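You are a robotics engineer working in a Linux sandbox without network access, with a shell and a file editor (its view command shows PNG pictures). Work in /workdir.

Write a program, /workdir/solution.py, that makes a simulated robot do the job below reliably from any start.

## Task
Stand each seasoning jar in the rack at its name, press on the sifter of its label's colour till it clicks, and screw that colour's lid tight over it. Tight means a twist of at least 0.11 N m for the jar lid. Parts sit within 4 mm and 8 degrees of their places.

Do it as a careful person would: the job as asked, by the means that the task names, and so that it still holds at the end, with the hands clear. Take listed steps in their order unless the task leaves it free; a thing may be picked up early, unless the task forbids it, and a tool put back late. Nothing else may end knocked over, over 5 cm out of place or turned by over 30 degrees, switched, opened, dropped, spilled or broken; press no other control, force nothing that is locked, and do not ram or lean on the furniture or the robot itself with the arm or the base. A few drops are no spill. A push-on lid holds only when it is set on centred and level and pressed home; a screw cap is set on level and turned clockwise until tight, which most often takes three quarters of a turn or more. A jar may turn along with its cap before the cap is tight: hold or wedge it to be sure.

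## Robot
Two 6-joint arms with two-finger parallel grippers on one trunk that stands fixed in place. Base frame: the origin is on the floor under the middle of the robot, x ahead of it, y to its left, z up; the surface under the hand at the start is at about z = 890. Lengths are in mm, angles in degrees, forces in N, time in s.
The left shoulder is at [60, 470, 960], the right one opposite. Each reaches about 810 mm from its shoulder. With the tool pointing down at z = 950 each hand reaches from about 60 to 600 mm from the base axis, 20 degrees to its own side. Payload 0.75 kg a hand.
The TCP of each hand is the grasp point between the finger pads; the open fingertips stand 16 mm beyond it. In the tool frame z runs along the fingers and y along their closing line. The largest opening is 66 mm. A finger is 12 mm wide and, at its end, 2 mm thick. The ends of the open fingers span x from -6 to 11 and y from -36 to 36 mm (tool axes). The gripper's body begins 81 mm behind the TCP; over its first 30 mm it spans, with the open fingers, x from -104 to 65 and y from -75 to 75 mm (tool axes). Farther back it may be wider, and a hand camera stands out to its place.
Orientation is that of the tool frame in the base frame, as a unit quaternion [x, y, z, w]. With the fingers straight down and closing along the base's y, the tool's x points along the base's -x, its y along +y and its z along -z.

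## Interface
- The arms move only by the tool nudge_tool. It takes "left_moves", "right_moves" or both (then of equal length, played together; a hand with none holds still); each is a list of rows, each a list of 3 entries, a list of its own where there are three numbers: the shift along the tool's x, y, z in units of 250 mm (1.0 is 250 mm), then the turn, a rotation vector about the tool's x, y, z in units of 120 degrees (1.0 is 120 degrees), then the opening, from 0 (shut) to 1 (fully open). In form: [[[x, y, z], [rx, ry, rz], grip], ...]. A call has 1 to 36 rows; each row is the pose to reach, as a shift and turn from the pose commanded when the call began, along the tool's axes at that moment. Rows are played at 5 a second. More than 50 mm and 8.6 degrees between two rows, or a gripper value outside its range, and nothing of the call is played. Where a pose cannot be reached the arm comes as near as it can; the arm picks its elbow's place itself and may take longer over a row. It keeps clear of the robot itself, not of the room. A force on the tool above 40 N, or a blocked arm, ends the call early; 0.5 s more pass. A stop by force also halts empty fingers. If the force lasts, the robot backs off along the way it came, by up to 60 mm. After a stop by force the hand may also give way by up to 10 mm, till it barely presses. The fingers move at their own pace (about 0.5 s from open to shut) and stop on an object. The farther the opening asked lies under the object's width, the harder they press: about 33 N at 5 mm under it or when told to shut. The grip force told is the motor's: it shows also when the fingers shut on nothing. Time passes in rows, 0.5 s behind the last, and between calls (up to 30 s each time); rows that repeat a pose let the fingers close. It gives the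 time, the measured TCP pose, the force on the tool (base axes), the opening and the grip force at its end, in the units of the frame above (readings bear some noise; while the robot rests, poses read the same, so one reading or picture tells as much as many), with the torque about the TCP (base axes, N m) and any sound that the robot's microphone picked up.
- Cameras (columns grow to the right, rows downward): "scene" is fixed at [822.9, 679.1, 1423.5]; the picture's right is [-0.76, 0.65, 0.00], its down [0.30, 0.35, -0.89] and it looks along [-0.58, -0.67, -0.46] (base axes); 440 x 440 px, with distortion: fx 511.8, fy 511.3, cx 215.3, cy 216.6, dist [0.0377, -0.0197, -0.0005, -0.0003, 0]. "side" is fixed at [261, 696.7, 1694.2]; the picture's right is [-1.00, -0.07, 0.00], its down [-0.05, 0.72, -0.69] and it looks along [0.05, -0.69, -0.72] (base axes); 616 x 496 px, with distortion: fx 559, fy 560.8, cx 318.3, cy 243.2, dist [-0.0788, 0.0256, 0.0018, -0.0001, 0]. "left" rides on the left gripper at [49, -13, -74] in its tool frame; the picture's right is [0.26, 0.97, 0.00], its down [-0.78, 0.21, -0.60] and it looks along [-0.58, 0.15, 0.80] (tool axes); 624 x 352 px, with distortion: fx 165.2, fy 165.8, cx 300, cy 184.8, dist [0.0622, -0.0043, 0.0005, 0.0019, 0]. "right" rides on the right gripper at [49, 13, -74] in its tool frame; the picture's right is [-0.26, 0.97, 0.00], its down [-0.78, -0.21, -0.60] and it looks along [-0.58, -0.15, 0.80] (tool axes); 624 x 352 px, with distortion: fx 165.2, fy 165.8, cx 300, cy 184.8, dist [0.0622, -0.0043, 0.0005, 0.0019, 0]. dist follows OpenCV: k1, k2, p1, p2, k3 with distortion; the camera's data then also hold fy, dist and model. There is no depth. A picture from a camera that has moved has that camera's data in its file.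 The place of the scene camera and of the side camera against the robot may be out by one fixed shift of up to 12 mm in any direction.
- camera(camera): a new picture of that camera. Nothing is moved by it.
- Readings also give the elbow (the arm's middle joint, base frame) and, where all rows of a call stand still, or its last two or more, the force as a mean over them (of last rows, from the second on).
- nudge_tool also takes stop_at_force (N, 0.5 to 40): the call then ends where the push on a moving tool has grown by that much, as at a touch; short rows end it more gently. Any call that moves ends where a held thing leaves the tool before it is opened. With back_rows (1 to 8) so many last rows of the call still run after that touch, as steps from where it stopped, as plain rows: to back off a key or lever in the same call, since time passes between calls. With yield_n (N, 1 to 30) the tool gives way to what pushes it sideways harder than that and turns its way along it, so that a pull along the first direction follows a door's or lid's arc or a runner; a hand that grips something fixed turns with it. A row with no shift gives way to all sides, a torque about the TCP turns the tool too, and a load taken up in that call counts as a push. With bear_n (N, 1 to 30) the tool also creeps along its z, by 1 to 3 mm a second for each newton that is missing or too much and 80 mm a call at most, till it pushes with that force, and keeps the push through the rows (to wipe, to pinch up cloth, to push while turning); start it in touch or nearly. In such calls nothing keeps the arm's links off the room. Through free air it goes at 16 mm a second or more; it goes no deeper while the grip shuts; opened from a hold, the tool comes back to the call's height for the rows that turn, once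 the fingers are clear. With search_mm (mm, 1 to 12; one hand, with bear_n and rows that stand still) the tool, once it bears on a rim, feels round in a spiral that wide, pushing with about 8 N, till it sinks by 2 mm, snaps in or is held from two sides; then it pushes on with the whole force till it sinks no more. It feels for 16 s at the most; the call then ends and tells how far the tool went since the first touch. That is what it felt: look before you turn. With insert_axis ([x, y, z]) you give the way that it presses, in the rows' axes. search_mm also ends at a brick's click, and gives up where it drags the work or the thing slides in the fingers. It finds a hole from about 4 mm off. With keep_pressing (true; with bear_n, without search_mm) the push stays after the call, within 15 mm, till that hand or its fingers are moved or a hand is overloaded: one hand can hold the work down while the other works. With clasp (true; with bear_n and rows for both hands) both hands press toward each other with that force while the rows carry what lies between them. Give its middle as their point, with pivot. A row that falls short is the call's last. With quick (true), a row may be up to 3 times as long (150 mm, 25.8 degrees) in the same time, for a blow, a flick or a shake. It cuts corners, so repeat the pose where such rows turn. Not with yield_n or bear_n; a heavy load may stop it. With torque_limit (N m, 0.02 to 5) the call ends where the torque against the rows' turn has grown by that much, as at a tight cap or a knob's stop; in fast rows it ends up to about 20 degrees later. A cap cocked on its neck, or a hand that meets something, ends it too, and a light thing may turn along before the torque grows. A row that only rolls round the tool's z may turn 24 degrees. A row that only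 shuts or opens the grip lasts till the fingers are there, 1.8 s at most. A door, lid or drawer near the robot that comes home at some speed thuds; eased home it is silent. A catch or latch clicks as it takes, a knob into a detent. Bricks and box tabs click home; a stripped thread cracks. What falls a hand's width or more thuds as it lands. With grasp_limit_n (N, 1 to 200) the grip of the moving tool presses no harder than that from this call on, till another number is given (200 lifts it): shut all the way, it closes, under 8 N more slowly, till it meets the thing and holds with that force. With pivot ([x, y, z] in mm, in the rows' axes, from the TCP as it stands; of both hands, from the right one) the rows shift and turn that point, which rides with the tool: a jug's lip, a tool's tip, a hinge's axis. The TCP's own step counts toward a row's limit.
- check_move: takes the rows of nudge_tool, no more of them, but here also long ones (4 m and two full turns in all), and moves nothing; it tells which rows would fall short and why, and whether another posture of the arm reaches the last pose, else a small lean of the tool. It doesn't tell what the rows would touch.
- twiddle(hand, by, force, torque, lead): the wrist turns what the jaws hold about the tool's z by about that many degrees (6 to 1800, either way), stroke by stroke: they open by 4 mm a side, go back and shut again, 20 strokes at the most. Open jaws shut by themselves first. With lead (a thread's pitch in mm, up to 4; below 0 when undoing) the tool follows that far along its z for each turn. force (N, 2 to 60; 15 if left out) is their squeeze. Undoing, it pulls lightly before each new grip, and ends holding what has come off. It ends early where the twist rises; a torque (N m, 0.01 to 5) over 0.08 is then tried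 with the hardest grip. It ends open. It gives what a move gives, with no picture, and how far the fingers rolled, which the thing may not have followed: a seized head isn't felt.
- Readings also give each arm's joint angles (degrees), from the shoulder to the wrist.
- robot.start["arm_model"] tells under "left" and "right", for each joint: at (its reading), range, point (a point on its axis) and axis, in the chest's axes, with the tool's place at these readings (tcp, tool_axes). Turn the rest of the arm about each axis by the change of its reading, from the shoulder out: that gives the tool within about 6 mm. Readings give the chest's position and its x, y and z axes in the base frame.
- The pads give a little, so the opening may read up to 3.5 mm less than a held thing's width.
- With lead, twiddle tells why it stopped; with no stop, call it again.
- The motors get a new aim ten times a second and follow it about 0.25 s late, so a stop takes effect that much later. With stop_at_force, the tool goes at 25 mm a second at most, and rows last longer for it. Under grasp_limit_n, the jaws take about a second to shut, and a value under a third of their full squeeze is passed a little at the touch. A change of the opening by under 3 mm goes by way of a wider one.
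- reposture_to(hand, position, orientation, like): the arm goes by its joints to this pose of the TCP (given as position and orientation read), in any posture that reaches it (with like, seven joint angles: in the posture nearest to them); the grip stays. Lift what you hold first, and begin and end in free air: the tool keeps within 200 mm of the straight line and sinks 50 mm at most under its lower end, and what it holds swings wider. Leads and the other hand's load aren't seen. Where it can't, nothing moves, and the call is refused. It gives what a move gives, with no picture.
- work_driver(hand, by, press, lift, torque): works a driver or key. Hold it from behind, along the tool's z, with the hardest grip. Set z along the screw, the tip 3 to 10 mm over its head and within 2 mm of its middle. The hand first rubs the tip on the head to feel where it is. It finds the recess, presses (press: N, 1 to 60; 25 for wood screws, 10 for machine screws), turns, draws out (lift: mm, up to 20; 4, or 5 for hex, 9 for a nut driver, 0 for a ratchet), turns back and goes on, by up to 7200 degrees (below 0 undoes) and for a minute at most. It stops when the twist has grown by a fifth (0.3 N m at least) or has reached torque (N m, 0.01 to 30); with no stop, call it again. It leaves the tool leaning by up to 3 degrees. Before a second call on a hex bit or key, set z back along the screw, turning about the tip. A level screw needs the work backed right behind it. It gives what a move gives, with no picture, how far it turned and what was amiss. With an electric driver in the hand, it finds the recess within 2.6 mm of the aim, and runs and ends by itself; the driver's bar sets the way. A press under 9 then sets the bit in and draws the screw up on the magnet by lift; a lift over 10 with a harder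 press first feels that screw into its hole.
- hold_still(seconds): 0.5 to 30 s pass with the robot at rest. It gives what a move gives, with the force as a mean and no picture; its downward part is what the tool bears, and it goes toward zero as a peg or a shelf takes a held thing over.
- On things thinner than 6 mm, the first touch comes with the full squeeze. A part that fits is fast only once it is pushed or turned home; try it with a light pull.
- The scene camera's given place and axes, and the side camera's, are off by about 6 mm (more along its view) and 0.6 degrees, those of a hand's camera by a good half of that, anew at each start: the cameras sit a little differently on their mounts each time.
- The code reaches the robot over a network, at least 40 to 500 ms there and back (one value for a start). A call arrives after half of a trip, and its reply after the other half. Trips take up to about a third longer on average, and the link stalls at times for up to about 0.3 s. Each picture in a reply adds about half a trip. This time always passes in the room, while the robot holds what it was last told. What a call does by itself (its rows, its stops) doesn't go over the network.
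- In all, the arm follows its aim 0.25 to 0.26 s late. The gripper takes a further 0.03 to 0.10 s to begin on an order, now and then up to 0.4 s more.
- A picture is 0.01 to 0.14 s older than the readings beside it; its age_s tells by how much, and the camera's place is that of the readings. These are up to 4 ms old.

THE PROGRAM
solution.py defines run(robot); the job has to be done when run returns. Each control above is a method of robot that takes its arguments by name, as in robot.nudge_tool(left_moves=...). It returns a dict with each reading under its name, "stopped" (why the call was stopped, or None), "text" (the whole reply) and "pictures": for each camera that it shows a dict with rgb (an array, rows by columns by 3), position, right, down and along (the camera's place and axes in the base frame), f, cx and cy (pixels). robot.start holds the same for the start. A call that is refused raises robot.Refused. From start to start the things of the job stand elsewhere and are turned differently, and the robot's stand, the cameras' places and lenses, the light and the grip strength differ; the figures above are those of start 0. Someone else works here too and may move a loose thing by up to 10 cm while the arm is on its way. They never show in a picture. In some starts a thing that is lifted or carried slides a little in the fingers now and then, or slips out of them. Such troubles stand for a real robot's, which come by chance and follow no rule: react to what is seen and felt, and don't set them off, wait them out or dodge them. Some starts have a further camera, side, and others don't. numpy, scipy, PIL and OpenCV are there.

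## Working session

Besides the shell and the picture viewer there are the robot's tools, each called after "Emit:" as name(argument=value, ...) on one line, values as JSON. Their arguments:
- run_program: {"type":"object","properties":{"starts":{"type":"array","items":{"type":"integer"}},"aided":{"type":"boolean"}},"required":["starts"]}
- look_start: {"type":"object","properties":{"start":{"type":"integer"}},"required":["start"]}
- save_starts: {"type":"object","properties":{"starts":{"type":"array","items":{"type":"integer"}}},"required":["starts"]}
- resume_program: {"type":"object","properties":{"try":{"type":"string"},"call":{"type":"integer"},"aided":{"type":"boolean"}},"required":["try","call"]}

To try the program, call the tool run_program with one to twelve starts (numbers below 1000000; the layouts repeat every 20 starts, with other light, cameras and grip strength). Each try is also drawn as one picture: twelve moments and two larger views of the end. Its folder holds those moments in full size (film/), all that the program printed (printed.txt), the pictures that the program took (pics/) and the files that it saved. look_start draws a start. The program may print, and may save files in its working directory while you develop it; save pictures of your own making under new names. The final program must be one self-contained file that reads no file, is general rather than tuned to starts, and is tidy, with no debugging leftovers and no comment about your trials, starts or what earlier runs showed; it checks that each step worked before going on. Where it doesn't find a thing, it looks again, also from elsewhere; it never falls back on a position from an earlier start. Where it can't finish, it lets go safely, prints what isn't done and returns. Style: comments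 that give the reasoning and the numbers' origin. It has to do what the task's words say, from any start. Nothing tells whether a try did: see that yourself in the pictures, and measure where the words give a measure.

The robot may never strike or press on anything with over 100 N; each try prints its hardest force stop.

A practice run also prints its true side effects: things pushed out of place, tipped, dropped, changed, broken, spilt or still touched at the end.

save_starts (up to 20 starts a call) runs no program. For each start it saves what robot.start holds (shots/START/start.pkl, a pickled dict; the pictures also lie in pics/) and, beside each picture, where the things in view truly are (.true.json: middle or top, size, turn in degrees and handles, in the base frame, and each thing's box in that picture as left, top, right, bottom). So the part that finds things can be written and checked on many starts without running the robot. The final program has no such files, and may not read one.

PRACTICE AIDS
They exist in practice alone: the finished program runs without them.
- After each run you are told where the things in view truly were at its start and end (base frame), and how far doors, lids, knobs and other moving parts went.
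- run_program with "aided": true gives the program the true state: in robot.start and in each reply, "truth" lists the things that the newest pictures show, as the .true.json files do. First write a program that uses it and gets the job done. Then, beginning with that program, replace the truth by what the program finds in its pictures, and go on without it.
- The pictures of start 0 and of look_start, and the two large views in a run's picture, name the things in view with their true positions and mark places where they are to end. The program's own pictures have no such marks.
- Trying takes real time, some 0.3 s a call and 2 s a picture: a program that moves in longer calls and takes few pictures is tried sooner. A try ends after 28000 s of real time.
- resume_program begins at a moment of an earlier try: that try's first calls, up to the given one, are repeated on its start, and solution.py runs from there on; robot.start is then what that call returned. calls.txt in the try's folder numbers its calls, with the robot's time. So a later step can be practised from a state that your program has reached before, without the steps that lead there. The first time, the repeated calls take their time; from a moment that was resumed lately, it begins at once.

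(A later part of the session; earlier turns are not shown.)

```bash
cd /workdir && sed -n 1,330p solution.py
```

```text
"""Rack four seasoning jars, press their sifters on and screw their lids tight.

The arms are soft and their readings are degrees off, so nothing is done by dead reckoning.
One Kalman filter holds the arms' errors and the places of all things, and every picture of a
hand camera corrects both by the edges that it shows.  Lengths are in mm; angles are in radians
where they are not marked as degrees.
"""
import itertools

import cv2
import numpy as np
from scipy.spatial import ConvexHull
from scipy.spatial.transform import Rotation

DEG = np.pi / 180
COUNTER = 890.0  # height of the counter, from the task


# ---------------------------------------------------------------------------------- geometry

def pose(turn=(0, 0, 0), at=(0, 0, 0)):
    """The 4 x 4 pose with a rotation vector and an origin."""
    T = np.eye(4)
    T[:3, :3] = cv2.Rodrigues(np.array(turn, float))[0]
    T[:3, 3] = at
    return T


def inv(T):
    out = np.eye(4)
    out[:3, :3] = T[:3, :3].T
    out[:3, 3] = -T[:3, 3] @ T[:3, :3]
    return out


def carry(T, points):
    return points @ T[:3, :3].T + T[:3, 3]


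def turn_of(T):
    return Rotation.from_matrix(T[:3, :3]).as_rotvec()


def yaw_of(T):
    return np.arctan2(T[1, 0], T[0, 0])


def tilt_of(T):
    return np.arccos(np.clip(T[2, 2], -1, 1))


def wrap(angle, period=2 * np.pi):
    return (angle + period / 2) % period - period / 2


def difference(a, b):
    """The shift and the turn from one pose to another, in their parent's axes."""
    return np.append(b[:3, 3] - a[:3, 3], turn_of(b @ inv(a)))


def adjoint(T):
    """Takes a small (shift, turn) in the frame T to the same motion in T's parent frame."""
    out = np.zeros((6, 6))
    out[:3, :3] = out[3:, 3:] = T[:3, :3]
    out[:3, 3:] = np.cross(T[:3, 3], T[:3, :3].T).T
    return out


def box(low, high):
    return np.array(list(itertools.product(*zip(low, high))), float)


def ring(radius, z, count=16):
    angles = np.arange(count) * 2 * np.pi / count
    return np.stack([radius * np.cos(angles), radius * np.sin(angles), np.full(count, z)], 1)


def solid(*points):
    """A convex body as the planes (outward normal, offset) that bound the points."""
    return np.unique(ConvexHull(np.vstack(points)).equations.round(6), axis=0)


def hidden(planes, eye, points, margin):
    """Which points lie in or behind a convex body, grown by a margin, as seen from the eye."""
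    start = planes[:, :3] @ eye + planes[:, 3] - margin
    rate = (points - eye) @ planes[:, :3].T
    cut = -start / np.where(np.abs(rate) < 1e-9, 1e-9, rate)
    enter = np.where(rate < 0, cut, -9).max(1)
    leave = np.where(rate >= 0, cut, 9).min(1)
    return (enter < leave) & (enter < 1) & (leave > 0)


# -------------------------------------------------------------------------------- kinematics

# The links, as robot.start["arm_model"] gives them: the elbow is 300 mm along the upper arm
# and 59.55 mm off it.
SHOULDER = {"left": np.array([60.0, 470.0, 960.0]), "right": np.array([60.0, -470.0, 960.0])}
CRANK = np.arctan2(59.55, 300)
UPPER, FORE, HAND = np.hypot(59.55, 300), 300.0, 199.7


def links(q):
    """The frames of the six joints and of the TCP, from the shoulder."""
    steps = [((0, 0, q[0]), 0), ((0, q[1] + CRANK, 0), 0), ((0, q[2] - CRANK, 0), UPPER),
             ((0, 0, q[3]), FORE), ((0, q[4], 0), 0), ((0, 0, q[5]), 0), ((0, 0, 0), HAND)]
    return list(itertools.accumulate((pose(turn, (0, 0, z)) for turn, z in steps), np.matmul))


def screws(q):
    """Columns: how each joint moves the hand, as (shift at the shoulder, turn)."""
    frames = links(q)
    return np.stack([adjoint(T)[:, k] for T, k in zip(frames, (5, 4, 4, 5, 4, 5))], 1)


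def joints_for(T):
    """The elbow-up joint angles that bring the TCP to T, given from the shoulder."""
    wrist = T[:3, 3] - HAND * T[:3, 2]
    swing = np.arctan2(wrist[1], wrist[0])
    bend = np.arccos(np.clip((wrist @ wrist - UPPER**2 - FORE**2) / (2 * UPPER * FORE), -1, 1))
    slope = (np.arctan2(np.hypot(*wrist[:2]), wrist[2])
             - np.arctan2(FORE * np.sin(bend), UPPER + FORE * np.cos(bend)))
    M = inv(pose((0, 0, swing)) @ pose((0, slope + bend, 0))) @ T
    return np.array([swing, slope - CRANK, bend + CRANK, np.arctan2(M[1, 2], M[0, 2]),
                     np.arccos(np.clip(M[2, 2], -1, 1)), np.arctan2(M[2, 1], -M[2, 0])])


def tool_pose(at, heading, lean):
    """Fingers down, closing on a level line, their tips leaning out along the heading."""
    return pose((0, 0, heading), at) @ pose((0, np.pi - lean, 0))


# ---------------------------------------------------------------------------------- pictures

# Hue and its tolerance (degrees).  Jar label, rack plate, sifter and lid of a set share it.
HUES = {"red": (1, 18), "yellow": (46, 14), "green": (125, 40), "blue": (217, 35)}


def sample(image, pixels):
    """Bilinear values at an array of (column, row) positions."""
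    grid = pixels.astype(np.float32).reshape(len(pixels), -1, 2)
    values = cv2.remap(image, grid, None, cv2.INTER_LINEAR, borderMode=cv2.BORDER_REPLICATE)
    return values.reshape(pixels.shape[:-1] + image.shape[2:])


class View:
    """A picture, its lens, and one map for each kind of edge: high inside, low outside."""

    def __init__(self, picture):
        self.pose = pose(at=picture["position"])
        axes = np.array([picture["right"], picture["down"], picture["along"]]).T
        self.pose[:3, :3] = Rotation.from_matrix(axes).as_matrix()
        self.focal = np.array([picture["f"], picture.get("fy", picture["f"])])
        self.centre = np.array([picture["cx"], picture["cy"]]) - 0.5  # pixel middles are whole
        self.lens = np.array(picture.get("dist", [0] * 5), float)
        # Most of every picture is pale counter, which gives the colour cast and the exposure.
        rgb = picture["rgb"].astype(np.float32) / 255
        some = rgb[::3, ::3].reshape(-1, 3)
        top = some.max(1)
        pale = (some.min(1) > 0.65 * top) & (top > 0.3) & (top < 0.95)
        if pale.sum() > 100:
            white = np.median(some[pale] / top[pale, None], 0) * np.percentile(top[pale], 60)
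            rgb /= white.astype(np.float32)
        self.rgb = rgb
        hue, saturation, value = cv2.split(cv2.cvtColor(rgb, cv2.COLOR_RGB2HSV))
        # Where glare clips the red channel, yellow drifts toward green.
        hue[(picture["rgb"][..., 0] > 245) & (np.abs(hue - 60) < 14)] = HUES["yellow"][0]
        # The fingers have dark edges within them too, so their map is flat below a grey.
        self.maps = {"dark": -0.4 * np.log(rgb[..., 2] + 0.05),
                     "black": -np.clip(value, 0.35, 0.75)}
        for colour, (middle, width) in HUES.items():
            chroma = saturation * value * np.exp(-(wrap(hue - middle, 360) / width) ** 4)
            self.maps[colour] = chroma / (value + 0.08)
            # A label can have the hue of the spice behind it, but is always the more vivid.
            self.maps[colour + " label"] = 0.45 * np.log(chroma + 0.05)

    def project(self, points):
        local = carry(inv(self.pose), points)
        flat = local[..., :2] / np.maximum(local[..., 2:], 1e-3)
        flat *= np.minimum(1, 2.6 / (np.linalg.norm(flat, axis=-1, keepdims=True) + 1e-9))
        x, y = flat[..., :1], flat[..., 1:]
        r2 = x * x + y * y
        k1, k2, p1, p2, k3 = self.lens
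        skew = np.concatenate([2 * p1 * x * y + p2 * (r2 + 2 * x * x),
                               2 * p2 * x * y + p1 * (r2 + 2 * y * y)], -1)
        return (flat * (1 + r2 * (k1 + r2 * (k2 + r2 * k3))) + skew) * self.focal + self.centre

    def shows(self, pixels, border=3):
        size = np.array(self.rgb.shape[1::-1])
        return ((pixels > border) & (pixels < size - 1 - border)).all(-1)

    def spot(self, pixel, z):
        """Where the ray through a pixel meets a level plane; None where it runs upward."""
        matrix = np.array([[self.focal[0], 0, self.centre[0]], [0, self.focal[1], self.centre[1]],
                           [0, 0, 1]])
        flat = cv2.undistortPoints(np.array([[pixel]], float), matrix, self.lens).ravel()
        ray, eye = self.pose[:3, :3] @ np.append(flat, 1), self.pose[:3, 3]
        return eye + ray * (z - eye[2]) / ray[2] if ray[2] < -0.15 else None

    def blobs(self, colour):
        """The middles of a colour's patches.

        The vivid ones come first, which parts a label from the spice behind it.  A paler level
        follows, since blur mixes a plate with its white lettering; closing joins it up too.
        """
        found = []
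        for vivid, saturated in ((-0.7, 0.3), (-0.9, 0.18)):
            mask = (self.maps[colour + " label"] > vivid) & (self.maps[colour] > saturated)
            mask = cv2.morphologyEx(mask.astype(np.uint8), cv2.MORPH_CLOSE, np.ones((3, 3)))
            _, _, stats, middles = cv2.connectedComponentsWithStats(mask)
            found += [middle for middle in middles[1:][stats[1:, cv2.CC_STAT_AREA] >= 12]
                      if all(np.linalg.norm(middle - other) > 3 for other in found)]
        return found

    def spots(self, colour, z):
        """Where the colour's patches would lie, if they were at this height."""
        spots = [self.spot(pixel, z) for pixel in self.blobs(colour)]
        return [at for at in spots if at is not None]

    def edge_offsets(self, name, pixels, normals, reach=2.0):
        """How far outward of each pixel the edge lies, and whether it is a clean one."""
        steps = np.arange(-reach, reach + 0.1, 0.5)
        line = pixels[:, None] + steps[:, None] * normals[:, None]
        drop = (sample(self.maps[name], line - normals[:, None])
                - sample(self.maps[name], line + normals[:, None]))
        offset = steps[np.argmax(drop * np.exp(-0.5 * (steps / reach) ** 2), 1)]
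        # Blur mixes the two sides' colours in proportion, so summing the inner colour's share
        # across the edge places it to a fraction of a pixel, whatever the map's curve is.
        across = np.arange(-2.5, 2.6, 0.5)
        for _ in range(2):
            mix = sample(self.rgb, pixels[:, None]
                         + (offset[:, None] + across)[..., None] * normals[:, None])
            outer = mix[:, -2:].mean(1)
            step = mix[:, :2].mean(1) - outer
            size = (step * step).sum(1) + 1e-6
            share = ((mix[:, 1:-1] - outer[:, None]) * step[:, None]).sum(2) / size[:, None]
            change = np.trapezoid(share, dx=0.5, axis=1) - 2
            offset = offset + np.clip(change, -1, 1)
        return offset, (drop.max(1) > 0.1) & (np.abs(change) < 0.3) & (size > 0.06**2)


# An outline is an array of samples, each with three rows: a point on the edge, the piece of
# edge that it stands for, and the direction out of the face.

def carry_edges(T, edges):
    return edges @ T[:3, :3].T + np.outer((1, 0, 0), T[:3, 3])


def straight(a, b, outward, step):
    a, b = np.array(a, float), np.array(b, float)
    length = np.linalg.norm(b - a)
    count = max(2, int((length - 3) / step))  # corners are blurred, so 1.5 mm stay out
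    points = a + np.linspace(1.5, length - 1.5, count)[:, None] * (b - a) / length
    return np.stack(np.broadcast_arrays(points, (b - a) / count, np.array(outward, float)), 1)


def rectangle(middle, u, v, step):
    middle, u, v = (np.array(x, float) for x in (middle, u, v))
    return np.vstack([straight(middle + a - b, middle + a + b, a / np.linalg.norm(a), step)
                      for a, b in ((u, v), (-u, v), (v, u), (-v, u))])


def circle(radius, z, step):
    out = ring(1, 0, max(16, int(2 * np.pi * radius / step)))
    piece = np.cross((0, 0, 1), out) * 2 * np.pi * radius / len(out)
    return np.stack([out * radius + (0, 0, z), piece, out], 1)


def drum(radius, low, high, eye, step):
    """The silhouette of an upright cylinder: each rim where only one of its faces is seen."""
    parts = []
    for z, face_seen in ((high, eye[2] > high), (low, eye[2] < low)):
        rim = circle(radius, z, step)
        side_seen = ((eye - rim[:, 0]) * rim[:, 2]).sum(1) > 0
        rim = rim[side_seen != face_seen]
        if not face_seen:
            rim[:, 2] = (0, 0, 1 if z == high else -1)
        parts.append(rim)
    away = np.hypot(*eye[:2])
    if away > 1.05 * radius:
        for side in (-1, 1):
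            angle = np.arctan2(eye[1], eye[0]) + side * np.arccos(radius / away)
            out = np.array([np.cos(angle), np.sin(angle), 0])
            parts.append(straight(*(out * radius + (0, 0, z) for z in (low, high)), out, step))
    return np.vstack(parts)


def tub(half, low, high, eye, step):
    """The silhouette of a square body's lower end: each edge where only one face is seen."""
    parts = [np.zeros((0, 3, 3))]
    for out in ring(1, 0, 4):
        side, seen = np.cross((0, 0, 1), out), eye @ out > half
        corner = (out + side) * half + (0, 0, low)
        if seen != (eye @ side > half):
            parts.append(straight(corner, (*corner[:2], high), side if seen else out, step))
        if seen != (eye[2] < low):
            far_end = corner - 2 * half * side
            parts.append(straight(corner, far_end, (0, 0, -1) if seen else out, step))
    return np.vstack(parts)


# ------------------------------------------------------------------------------------ things

class Frame:
    """A rigid body whose pose against its parent takes six places in the filter's state."""

    def __init__(self, parent=None, local=None):
        self.parent, self.local, self.slot = parent, np.eye(4) if local is None else local, None

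    def world(self):
        return self.parent.world() @ self.local if self.parent else self.local

    def root(self):
        return self.parent.root() if self.parent else self

    def motion(self):
        return adjoint(self.world())

    def correct(self, step):
        self.local = self.local @ pose(step[3:], step[:3])

    def jacobian(self, size):
        """How the state's errors move this body in the world."""
        J = self.parent.jacobian(size) if self.parent else np.zeros((6, size))
        if self.slot:
            J[:, self.slot] += self.motion()
        return J


class Joints(Frame):
    """The chain from shoulder to TCP; its six states are the errors of the joints' readings."""
```

```bash
cd /workdir && sed -n 330,800p solution.py
```

```text
    """The chain from shoulder to TCP; its six states are the errors of the joints' readings."""

    def __init__(self, parent):
        super().__init__(parent)
        self.read, self.error = np.zeros(6), np.zeros(6)

    def motion(self):
        return adjoint(self.parent.world()) @ screws(self.read + self.error)

    def correct(self, step):
        self.error = self.error + step
        self.local = links(self.read + self.error)[-1]


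# The things' measures were taken from calibrated pictures.  A thing's frame lies in the middle
# of its underside, with z up.

class Thing(Frame):
    in_sight = 400.0  # farther from a hand's camera, its edges run together
    play = np.array([1, 1, 0, 0, 0, 0])  # the shifts and turns that the counter leaves it
    core = np.array([(0, 0, 5.0)])  # a point deep inside it
    luck = 0.0  # how much better than others it fits a picture by chance

    def __init__(self, colour, local, parent=None):
        super().__init__(parent, local)
        self.colour = colour
        self.seen = self.shown = 0.0  # in the last picture: how well it fitted, its share in view
        self.origin = None  # the place on the counter from which it was last lifted
        self.belief = 0.0  # the sum of what pictures showed of it here, beyond chance

    def __str__(self):
        return f"{self.colour} {type(self).__name__.lower()}"


class Cap(Thing):
    def outlines(self, eye, step):
        return {self.colour: drum(self.rim, *self.band, eye, step)}


class Sifter(Cap):
    radius, height = 18.0, 11.0
    pinch, opening = 9.0, 52.0  # the height at which the fingers take it, and how wide they come
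    rim, band = 17.77, (0.15, 10.4)  # the silhouette, which ends at the bevels
    fast = False  # whether it has clicked home
    foot = ring(radius, 0)
    solids = [solid(ring(radius, 0), ring(radius, height))]


class Lid(Cap):
    radius, height, pinch, opening = 23.0, 27.0, 20.0, 59.0
    rim, band = 22.67, (0.35, 26.3)
    wound = 0.0  # how far it has been turned on its jar
    foot = ring(radius, 0)
    solids = [solid(ring(radius, 0), ring(radius, height))]


class Jar(Thing):
    half, shoulder, radius, height = 22.0, 58.0, 17.5, 78.0  # a square body under a round neck
    pinch, opening, in_sight = 70.0, 56.0, 360.0
    play = np.array([1, 1, 0, 0, 0, 1])
    label_out, label_half, label_band = 22.15, 17.85, (25.1, 51.15)
    foot = np.clip(ring(2 * half, 0), -half, half)
    solids = [solid(box((-half, -half, 0), (half, half, shoulder))),
              solid(ring(radius, shoulder), ring(radius, height))]

    def outlines(self, eye, step):
        """The glass hardly shows, but each side bears a label.  Those seen edge-on stay out."""
        low, high = self.label_band
        labels = [np.zeros((0, 3, 3))]
        for out in ring(1, 0, 4):
            middle = out * self.label_out + (0, 0, (low + high) / 2)
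            if (eye - middle) @ out > 0.25 * np.linalg.norm(eye - middle):
                labels.append(rectangle(middle, np.cross((0, 0, self.label_half), out),
                                        (0, 0, (high - low) / 2), step))
        return {self.colour + " label": np.vstack(labels)}


class Fallen(Jar):
    """A jar that lies or leans, its neck pointing along x."""

    height, radius, pinch, opening = 44.0, 20.0, 22.0, 62.0  # its neck or its body is gripped
    play, core, luck = np.full(6, 2), np.array([(0, 0, Jar.half)]), 0.1
    jar = pose((0, np.pi / 2, 0), (-np.mean(Jar.label_band), 0, Jar.half))  # the jar's own frame
    foot = np.clip(ring(46, 0), (-40, -Jar.half, 0), (40, Jar.half, 0))
    solids = [solid(foot, foot + (0, 0, height))]
    # The labels fit either way round, so the spice below them is needed to tell the foot.  These
    # are the maps in which it shows; salt shows in none.
    spices = {"red": "red label", "yellow": "yellow label", "green": "dark"}
    spice_half, spice_low = 18.5, 5.5

    def __str__(self):
        return f"fallen {self.colour} jar"

    def rolled(self):
        """Its pose with each of the four sides taken as the upper one."""
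        middle = pose(at=self.core[0])
        return [self.world() @ middle @ pose((side * np.pi / 2, 0, 0)) @ inv(middle)
                for side in range(4)]

    def outlines(self, eye, step):
        eye = carry(inv(self.jar), eye)
        parts = super().outlines(eye, step)
        if self.colour in self.spices:
            name = self.spices[self.colour]
            spice = tub(self.spice_half, self.spice_low, self.label_band[0], eye, step)
            parts[name] = np.vstack([spice, parts.get(name, spice[:0])])
        return {name: carry_edges(self.jar, edges) for name, edges in parts.items()}


class Rack(Thing):
    height, pitch, floor, in_sight = 28.0, 72.0, 10.0, 450.0
    pocket_y, pocket_half = 8.25, 23.4
    plate_y, plate_z, plate_half = -28.9, 28.5, (30.9, 8.9)
    foot = box((-146, -42, 0), (146, 42, 0))
    solids = [solid(foot, foot + (0, 0, height))]

    def __init__(self, order, local):
        super().__init__("seasoning", local)
        self.places = {colour: (k - 1.5) * self.pitch for k, colour in enumerate(order)}

    def seat(self, colour):
        """Where the jar of a colour stands, in the rack's frame."""
        return pose(at=(self.places[colour], self.pocket_y, self.floor))

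    def outlines(self, eye, step):
        half, (long, short) = self.pocket_half, self.plate_half
        parts = {colour: rectangle((x, self.plate_y, self.plate_z), (long, 0, 0), (0, short, 0),
                                   step) for colour, x in self.places.items()}
        parts["dark"] = np.vstack([rectangle((x, self.pocket_y, self.height), (half, 0, 0),
                                             (0, half, 0), step) for x in self.places.values()])
        return parts


class Fingers(Thing):
    """The hand's own fingers.  They hide things, and their edges tell where its camera sits."""

    # One finger in the tool frame, y counted from half the opening.  It is a wedge that toes in
    # toward its tip, on a rounded root.
    edges = [((-0.7, -0.1, 11.5), (-19.1, 5.0, -40), (-1, 0, 0)),
             ((10.3, 2.4, 11.5), (18.5, 19.1, -28), (1, 0.5, 0)),
             ((-0.5, -0.2, 13.4), (9.0, 0.0, 14.6), (0, 0, 1))]
    wedge = np.array([(0, 0, 13.4), (9.3, 0, 14.6), (9.7, 1.3, 14.6), (0, 1.3, 13.4),
                      (-25, 6.5, -57), (27, 6.5, -57), (24.5, 31, -57), (-22, 31, -57)])
    root = np.array([(x, y, z) for y in (6, 36) for x, z in (
        (22, -44), (29, -47), (33, -53), (32, -61), (24, -81), (-22, -81), (-22, -57))])

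    # Behind the fingers: the rail, the hand's camera, the housing opposite it, and the wrist.
    body = [((-24, -77, -115), (24, 77, -81)), ((44, -26, -97), (66, 26, -72)),
            ((-115, -25, -150), (-20, 25, -105)), ((-35, -35, -200), (35, 35, -110))]

    def __init__(self, tool):
        super().__init__("black", np.eye(4), tool)

    def points(self, gap):
        """Points on the whole hand, close enough for no part to fit between them."""
        finger = np.vstack([*np.linspace(self.wedge[:4], self.wedge[4:], 8), self.root])
        ticks = [[np.linspace(a, b, 2 + (b - a) // 25) for a, b in zip(*block)]
                 for block in self.body]
        blocks = [list(itertools.product(*axes)) for axes in ticks]
        return np.vstack([(finger + (0, gap / 2, 0)) * (1, side, 1) for side in (-1, 1)] + blocks)

    def open_to(self, gap):
        self.gap = gap
        self.solids = [solid((part + (0, gap / 2, 0)) * (1, side, 1))
                       for part in (self.wedge, self.root) for side in (-1, 1)]

    def outlines(self, eye, step):
        one = np.vstack([straight(a, b, out, 2.5) for a, b, out in self.edges])
        one[:, 0, 1] += self.gap / 2
        both = np.vstack([one, one * (1, -1, 1)])
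        # The root of the finger nearer to the camera covers the far end of its outer edge.
        covered = (both[:, 0, 1] * eye[1] > 0) & (both[:, 0, 0] > 0) & (both[:, 0, 2] < -15)
        return {"black": both[~covered]}


class Sight:
    """The edges of one thing that a view should show, if the thing is where it is thought."""

    def __init__(self, view, thing, others):
        self.view, self.thing = view, thing
        T, eye = thing.world(), view.pose[:3, 3]
        step = np.clip(2 * np.linalg.norm(eye - T[:3, 3]) / view.focal[0], 1.5, 4)  # about 2 px
        outlines = thing.outlines(carry(inv(T), eye), step)
        names = np.concatenate([[name] * len(part) for name, part in outlines.items()])
        edges = carry_edges(T, np.vstack(list(outlines.values())))
        keep = view.shows(view.project(edges[:, 0])) & ((edges[:, 0] - eye) @ view.pose[:3, 2] > 5)
        for other in others:
            if other is not thing and keep.any():
                back = inv(other.world())
                for planes in other.solids:
                    keep[keep] = ~hidden(planes, carry(back, eye), carry(back, edges[keep, 0]), 1.2)
        self.share = keep.mean() if keep.sum() >= 6 else 0.0
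        self.names, self.points = names[keep], edges[keep, 0]
        if not self.share:
            return
        pixels = view.project(self.points)
        lens = (view.project(self.points[:, None] + 0.05 * np.eye(3)) - pixels[:, None]) / 0.05
        along, outward = np.einsum("nki,nij->knj", edges[keep, 1:], lens)
        length = np.linalg.norm(along, axis=1) + 1e-9
        self.normals = along[:, ::-1] * (1, -1) / length[:, None]
        self.normals *= np.sign((self.normals * outward).sum(1))[:, None]
        self.weights = np.minimum(1, length / 3)  # blur ties samples within 3 px together
        # Pixels by which each edge moves outward for a small motion of the thing.
        push = np.einsum("nij,nj->ni", lens, self.normals)
        self.rows = np.hstack([push, np.cross(self.points, push)])

    def moved(self, motions, which=slice(None)):
        points = self.points[which]
        return self.view.project(points + motions[..., None, :3]
                                 + np.cross(motions[..., None, 3:], points))

    def contrast(self, motions, width):
        """For each trial motion, the share of the outline that parts inside from outside."""
        total = np.zeros(len(motions))
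        some = np.arange(0, len(self.points), len(self.points) // 90 + 1)
        for name in set(self.names[some]):
            which = some[self.names[some] == name]
            pixels, step = self.moved(motions, which), width * self.normals[which]
            image = self.view.maps[name]
            drop = sample(image, pixels - step) - sample(image, pixels + step)
            total += (np.clip(drop / 0.25, -0.3, 1) * self.view.shows(pixels)) @ self.weights[which]
        return total / self.weights[some].sum()

    def fit(self, motion):
        """The same for one motion.  Short outlines fit by chance, so six samples are added as
        missing."""
        return self.contrast(motion[None], 1.5)[0] / (1 + 6 / self.weights.sum()) - self.thing.luck

    def lock_on(self, doubt):
        """The motion, within a covariance, that lays the outline best onto the picture.

        A random search that narrows round its best try until edges can be read directly.
        """
        values, axes = np.linalg.eigh(doubt)
        root = axes * np.sqrt(np.maximum(values, 0))
        spread = np.sqrt(((self.rows @ root) ** 2).sum(1).mean())  # in pixels
        random, best, scale = np.random.default_rng(0), np.zeros(6), 1.3
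        while spread * scale > 0.7:
            count = int(np.clip(40 * (spread * scale) ** 2, 120, 1500))
            tries = best + scale * np.vstack([np.zeros(6), random.normal(size=(count, 6))])
            score = self.contrast(tries @ root.T, np.clip(0.4 * spread * scale, 1.2, 3))
            best = tries[np.argmax(score - 0.004 * (tries**2).sum(1))]
            scale *= 0.45
        return root @ best

    def offsets(self, motion):
        """Each edge's offset from where it was expected, read near the moved outline."""
        pixels = self.moved(motion)
        offset, clean = np.zeros(len(pixels)), np.zeros(len(pixels), bool)
        for name in set(self.names):
            which = self.names == name
            offset[which], clean[which] = self.view.edge_offsets(name, pixels[which],
                                                                 self.normals[which])
        offset += 0.2 * np.isin(self.names, ("dark", "black"))  # a bright ground eats into them
        return offset + self.rows @ motion, clean & self.view.shows(pixels)


# ------------------------------------------------------------------------------------ filter

def spreads(shift, turn):
    """Six standard deviations from shifts in mm and turns in degrees, one or three of each."""
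    return np.concatenate([np.broadcast_to(shift, 3), np.broadcast_to(turn, 3) * DEG])


class Scene:
    """An iterated Kalman filter over the poses of all frames."""

    def __init__(self):
        self.frames, self.things, self.cov = [], [], np.zeros((0, 0))

    def add(self, frame, doubt):
        frame.slot = slice(len(self.cov), len(self.cov) + 6)
        self.frames.append(frame)
        self.cov = np.pad(self.cov, (0, 6))
        self.loosen(frame, doubt)
        return frame

    def loosen(self, frame, doubt, hub=0.0):
        """The frame may have moved by this much along its axes, and about a point on its z."""
        root = adjoint(pose(at=(0, 0, hub))) * doubt
        self.cov[frame.slot, frame.slot] += root @ root.T

    def put(self, frame, parent, local, doubt):
        """Forget where the frame was and start anew from this pose."""
        frame.parent, frame.local = parent, local
        self.cov[frame.slot] = self.cov[:, frame.slot] = 0
        self.loosen(frame, doubt)

    def between(self, thing, camera):
        return thing.jacobian(len(self.cov)) - camera.jacobian(len(self.cov))

    def weigh(self, rows, misses, weights, so_far, scales):
        """The state's correction and covariance; outliers lose weight as the scale narrows."""
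        step = np.zeros(len(self.cov))
        for scale in scales:
            robust = weights / (1 + ((misses - rows @ step) / scale) ** 2) ** 2
            system = np.eye(len(step)) + self.cov @ (rows.T @ (rows * robust[:, None]))
            step = np.linalg.solve(system, self.cov @ (rows.T @ (robust * misses)) - so_far)
        for frame in self.frames:
            frame.correct(step[frame.slot])
        cov = np.linalg.solve(system, self.cov)
        return step, (cov + cov.T) / 2

    def sighted(self, thing, camera, there, doubt):
        """Correct the state by a pose of the thing that was fitted to one view."""
        miss = difference(np.eye(4), inv(thing.world()) @ there)
        rows = adjoint(inv(thing.world())) @ self.between(thing, camera)
        self.cov = self.weigh(rows, miss, doubt**-2.0, 0, [np.inf])[1]

    def update(self, view, camera, things, screens):
        """Correct the state by the edges of these things; the screens may hide them."""
        so_far, cov = np.zeros(len(self.cov)), self.cov
        for thing in things:
            thing.seen = thing.shown = 0.0
        for _ in range(4):
            view.pose = camera.world()
            rows, misses, weights, read = [], [], [], []
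            for thing in things:
                sight = Sight(view, thing, screens)
                thing.shown = sight.share
                if not sight.share:
                    continue
                J = self.between(thing, camera)
                motion = sight.lock_on(J @ cov @ J.T)
                offset, clean = sight.offsets(motion)
                read.append((sight, J))
                # A few chance edges must not drag a thing that isn't there.
                if clean @ sight.weights > 0.35 * sight.weights.sum():
                    # Edges scatter by 0.3 px and the shapes hold to 0.15 mm.  Errors of light
                    # and shape are common to a thing, so it counts for 25 samples at most.
                    noise = 0.3**2 + 0.15**2 * (sight.rows[:, :3] ** 2).sum(1)
                    weight = sight.weights * clean
                    rows.append(sight.rows @ J)
                    misses.append(offset)
                    weights.append(weight / max(1.5, weight.sum() / 25) / noise)
            step = np.zeros(len(self.cov))
            if rows:
                step, cov = self.weigh(np.vstack(rows), np.concatenate(misses),
                                       np.concatenate(weights), so_far, (20, 6, 2, 1, 0.7, 0.7))
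                so_far += step
            for sight, J in read:
                sight.thing.seen = sight.fit(J @ step)
            if all(np.abs(sight.rows @ J @ step).max() < 0.5 for sight, J in read):
                break
        self.cov = cov
        view.pose = camera.world()


def standing(at, yaw=0.0):
    return pose((0, 0, yaw), (at[0], at[1], COUNTER))


def levelled(T):
    return standing(T[:3, 3], yaw_of(T))


def match(view, thing, screens, doubt, least=0.4):
    """Move a thing within its doubt to fit one view; gives the fit, if that share is in view."""
    sight = Sight(view, thing, screens)
    if sight.share < least:
        return 0.0
    root = thing.motion() * doubt
    thing.correct(np.linalg.solve(thing.motion(), sight.lock_on(root @ root.T)))
    trial = Scene()
    trial.update(view, Frame(None, view.pose), [trial.add(thing, 0.4 * doubt)], screens)
    return thing.seen if thing.shown > least else 0.0


def patches(view, kind, colour):
    """Where things of a kind would be on the counter, at a colour's patches within sight."""
    return [at for at in view.spots(colour, COUNTER + kind.height / 2)
            if np.linalg.norm(at - view.pose[:3, 3]) < kind.in_sight]


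def candidates(view, kind, colour, screens):
    """Things of a kind that may stand at a colour's patches, with their scores."""
    for at in patches(view, kind, colour):
        starts, doubt = [(at, 0.0)], spreads((4, 4, 0), 0)
        if kind is Jar:  # the patch may be the whole jar or only one of its labels
            away = at[:2] - view.pose[:2, 3]
            starts = [(at[:2] + away / np.linalg.norm(away) * back, yaw * DEG)
                      for back in (0, 18) for yaw in (0, 30, 60)]
            doubt = spreads((7, 7, 0), (0, 0, 10))
        for start in starts:
            thing = kind(colour, standing(*start))
            yield match(view, thing, screens, doubt), thing


def fallen_candidates(view, colour, screens):
    """The same for a jar in any attitude: each is slid over the patch, and the best are fitted."""
    slides = np.pad(list(itertools.product(range(-24, 25, 4), repeat=2)), ((0, 0), (0, 4)))
    corners = box((-38, -Jar.half, -Jar.half), (20, Jar.half, Jar.half))  # from the labels' middle
    for at in patches(view, Jar, colour):
        if room(at[None], [thing for thing in screens if thing.colour == colour], 40) < 25:
            continue
        tries = []
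        for angles in itertools.product(range(0, 360, 30), (33, 0, -33, -66), (-30, 0, 30)):
            T = pose(Rotation.from_euler("ZYX", angles, degrees=True).as_rotvec())
            T = pose(at=(*at[:2], COUNTER - carry(T, corners)[:, 2].min())) @ T
            jar = Fallen(colour, T @ pose(at=-Fallen.core[0]))
            sight = Sight(view, jar, screens)
            if sight.share > 0.4:
                scores = sight.contrast(slides, 3) / (1 + 6 / sight.weights.sum())
                jar.local[:3, 3] += slides[scores.argmax(), :3]
                tries.append((scores.max(), jar))
        for _, jar in sorted(tries, key=lambda fit: -fit[0])[:8]:
            yield match(view, jar, screens, spreads(5, 10)), jar


def rack_candidates(view, screens):
    """Racks that fit a row of one patch of each colour, in any order and either way round."""
    spots = [[at[:2] for at in view.spots(colour, COUNTER + Rack.plate_z)] for colour in HUES]
    places = (np.arange(4) - 1.5) * Rack.pitch
    for four in itertools.product(*spots):
        four = np.array(four)
        middle = four.mean(0)
        if np.abs(four - middle).max() > 3 * Rack.pitch:
            continue
        line = np.linalg.svd(four - middle)[2][0]
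        for axis in (line, -line):
            order = np.argsort(four @ axis)
            stretch = (four[order] - middle) @ axis @ places / (places @ places)
            miss = four[order] - middle - stretch * places[:, None] * axis
            # An uncalibrated camera can stretch the row by a quarter, but leaves it straight.
            if 0.75 < stretch < 1.3 and np.abs(miss).max() < 12:
                eye = view.pose[:3, 3]
                at = eye + (np.append(middle, COUNTER + Rack.plate_z) - eye) / stretch
                rack = Rack([list(HUES)[k] for k in order],
                            pose((0, 0, np.arctan2(axis[1], axis[0])), at)
                            @ pose(at=(0, -Rack.plate_y, -Rack.plate_z)))
                yield match(view, rack, screens, spreads(4, (5, 3, 1.5))), rack


def moved_racks(view, rack, parts, screens):
    """A known rack, shifted to bring a plate to a patch.  The parts in it may hide the rest."""
    for colour, x in rack.places.items():
        for at in view.spots(colour, COUNTER + Rack.plate_z):
            for turn in (0, 18, -18):
                twin = Rack(rack.places, pose((0, 0, yaw_of(rack.world()) + turn * DEG), at)
                            @ pose(at=(-x, -Rack.plate_y, -Rack.plate_z)))
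                held = [type(part)(part.colour, inv(rack.world()) @ part.world(), twin)
                        for part in parts]
                yield match(view, twin, screens + held, spreads((8, 8, 0), (0, 0, 6))), twin


def room(points, things, enough=20.0):
    """How far each set of points keeps from the things, up to enough; less near corners."""
    least = np.full(points.shape[:-1], enough)
    for thing in things:
        local = carry(inv(thing.world()), points)
        near = ((local[..., 2] < thing.height + enough)
                & (np.abs(local[..., :2]) < thing.foot.max(0)[:2] + enough).all(-1))
        for planes in thing.solids:
            outside = (local[near] @ planes[:, :3].T + planes[:, 3]).max(-1)
            least[near] = np.minimum(least[near], outside)
    return least.min(-1)


# -------------------------------------------------------------------------------------- arms

OPEN = 66.0  # the largest opening
REACH = 596.0  # shoulder to wrist; the elbow is straight at 606
# The joints' springs (N mm per radian), and how exactly each comes to rest on a small step.
STIFFNESS = np.array([43, 265, 227, 10.4, 37.1, 10.4]) * 1000
SCATTER = np.array([0.12, 0.25, 0.25, 0.15, 0.2, 0.15]) * DEG


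def give(q):
    """How far each joint sags below its aim, and the half width of its friction's dead band.

    Both were measured by comparing aims and readings.  Shoulder and elbow bear the part of the
```

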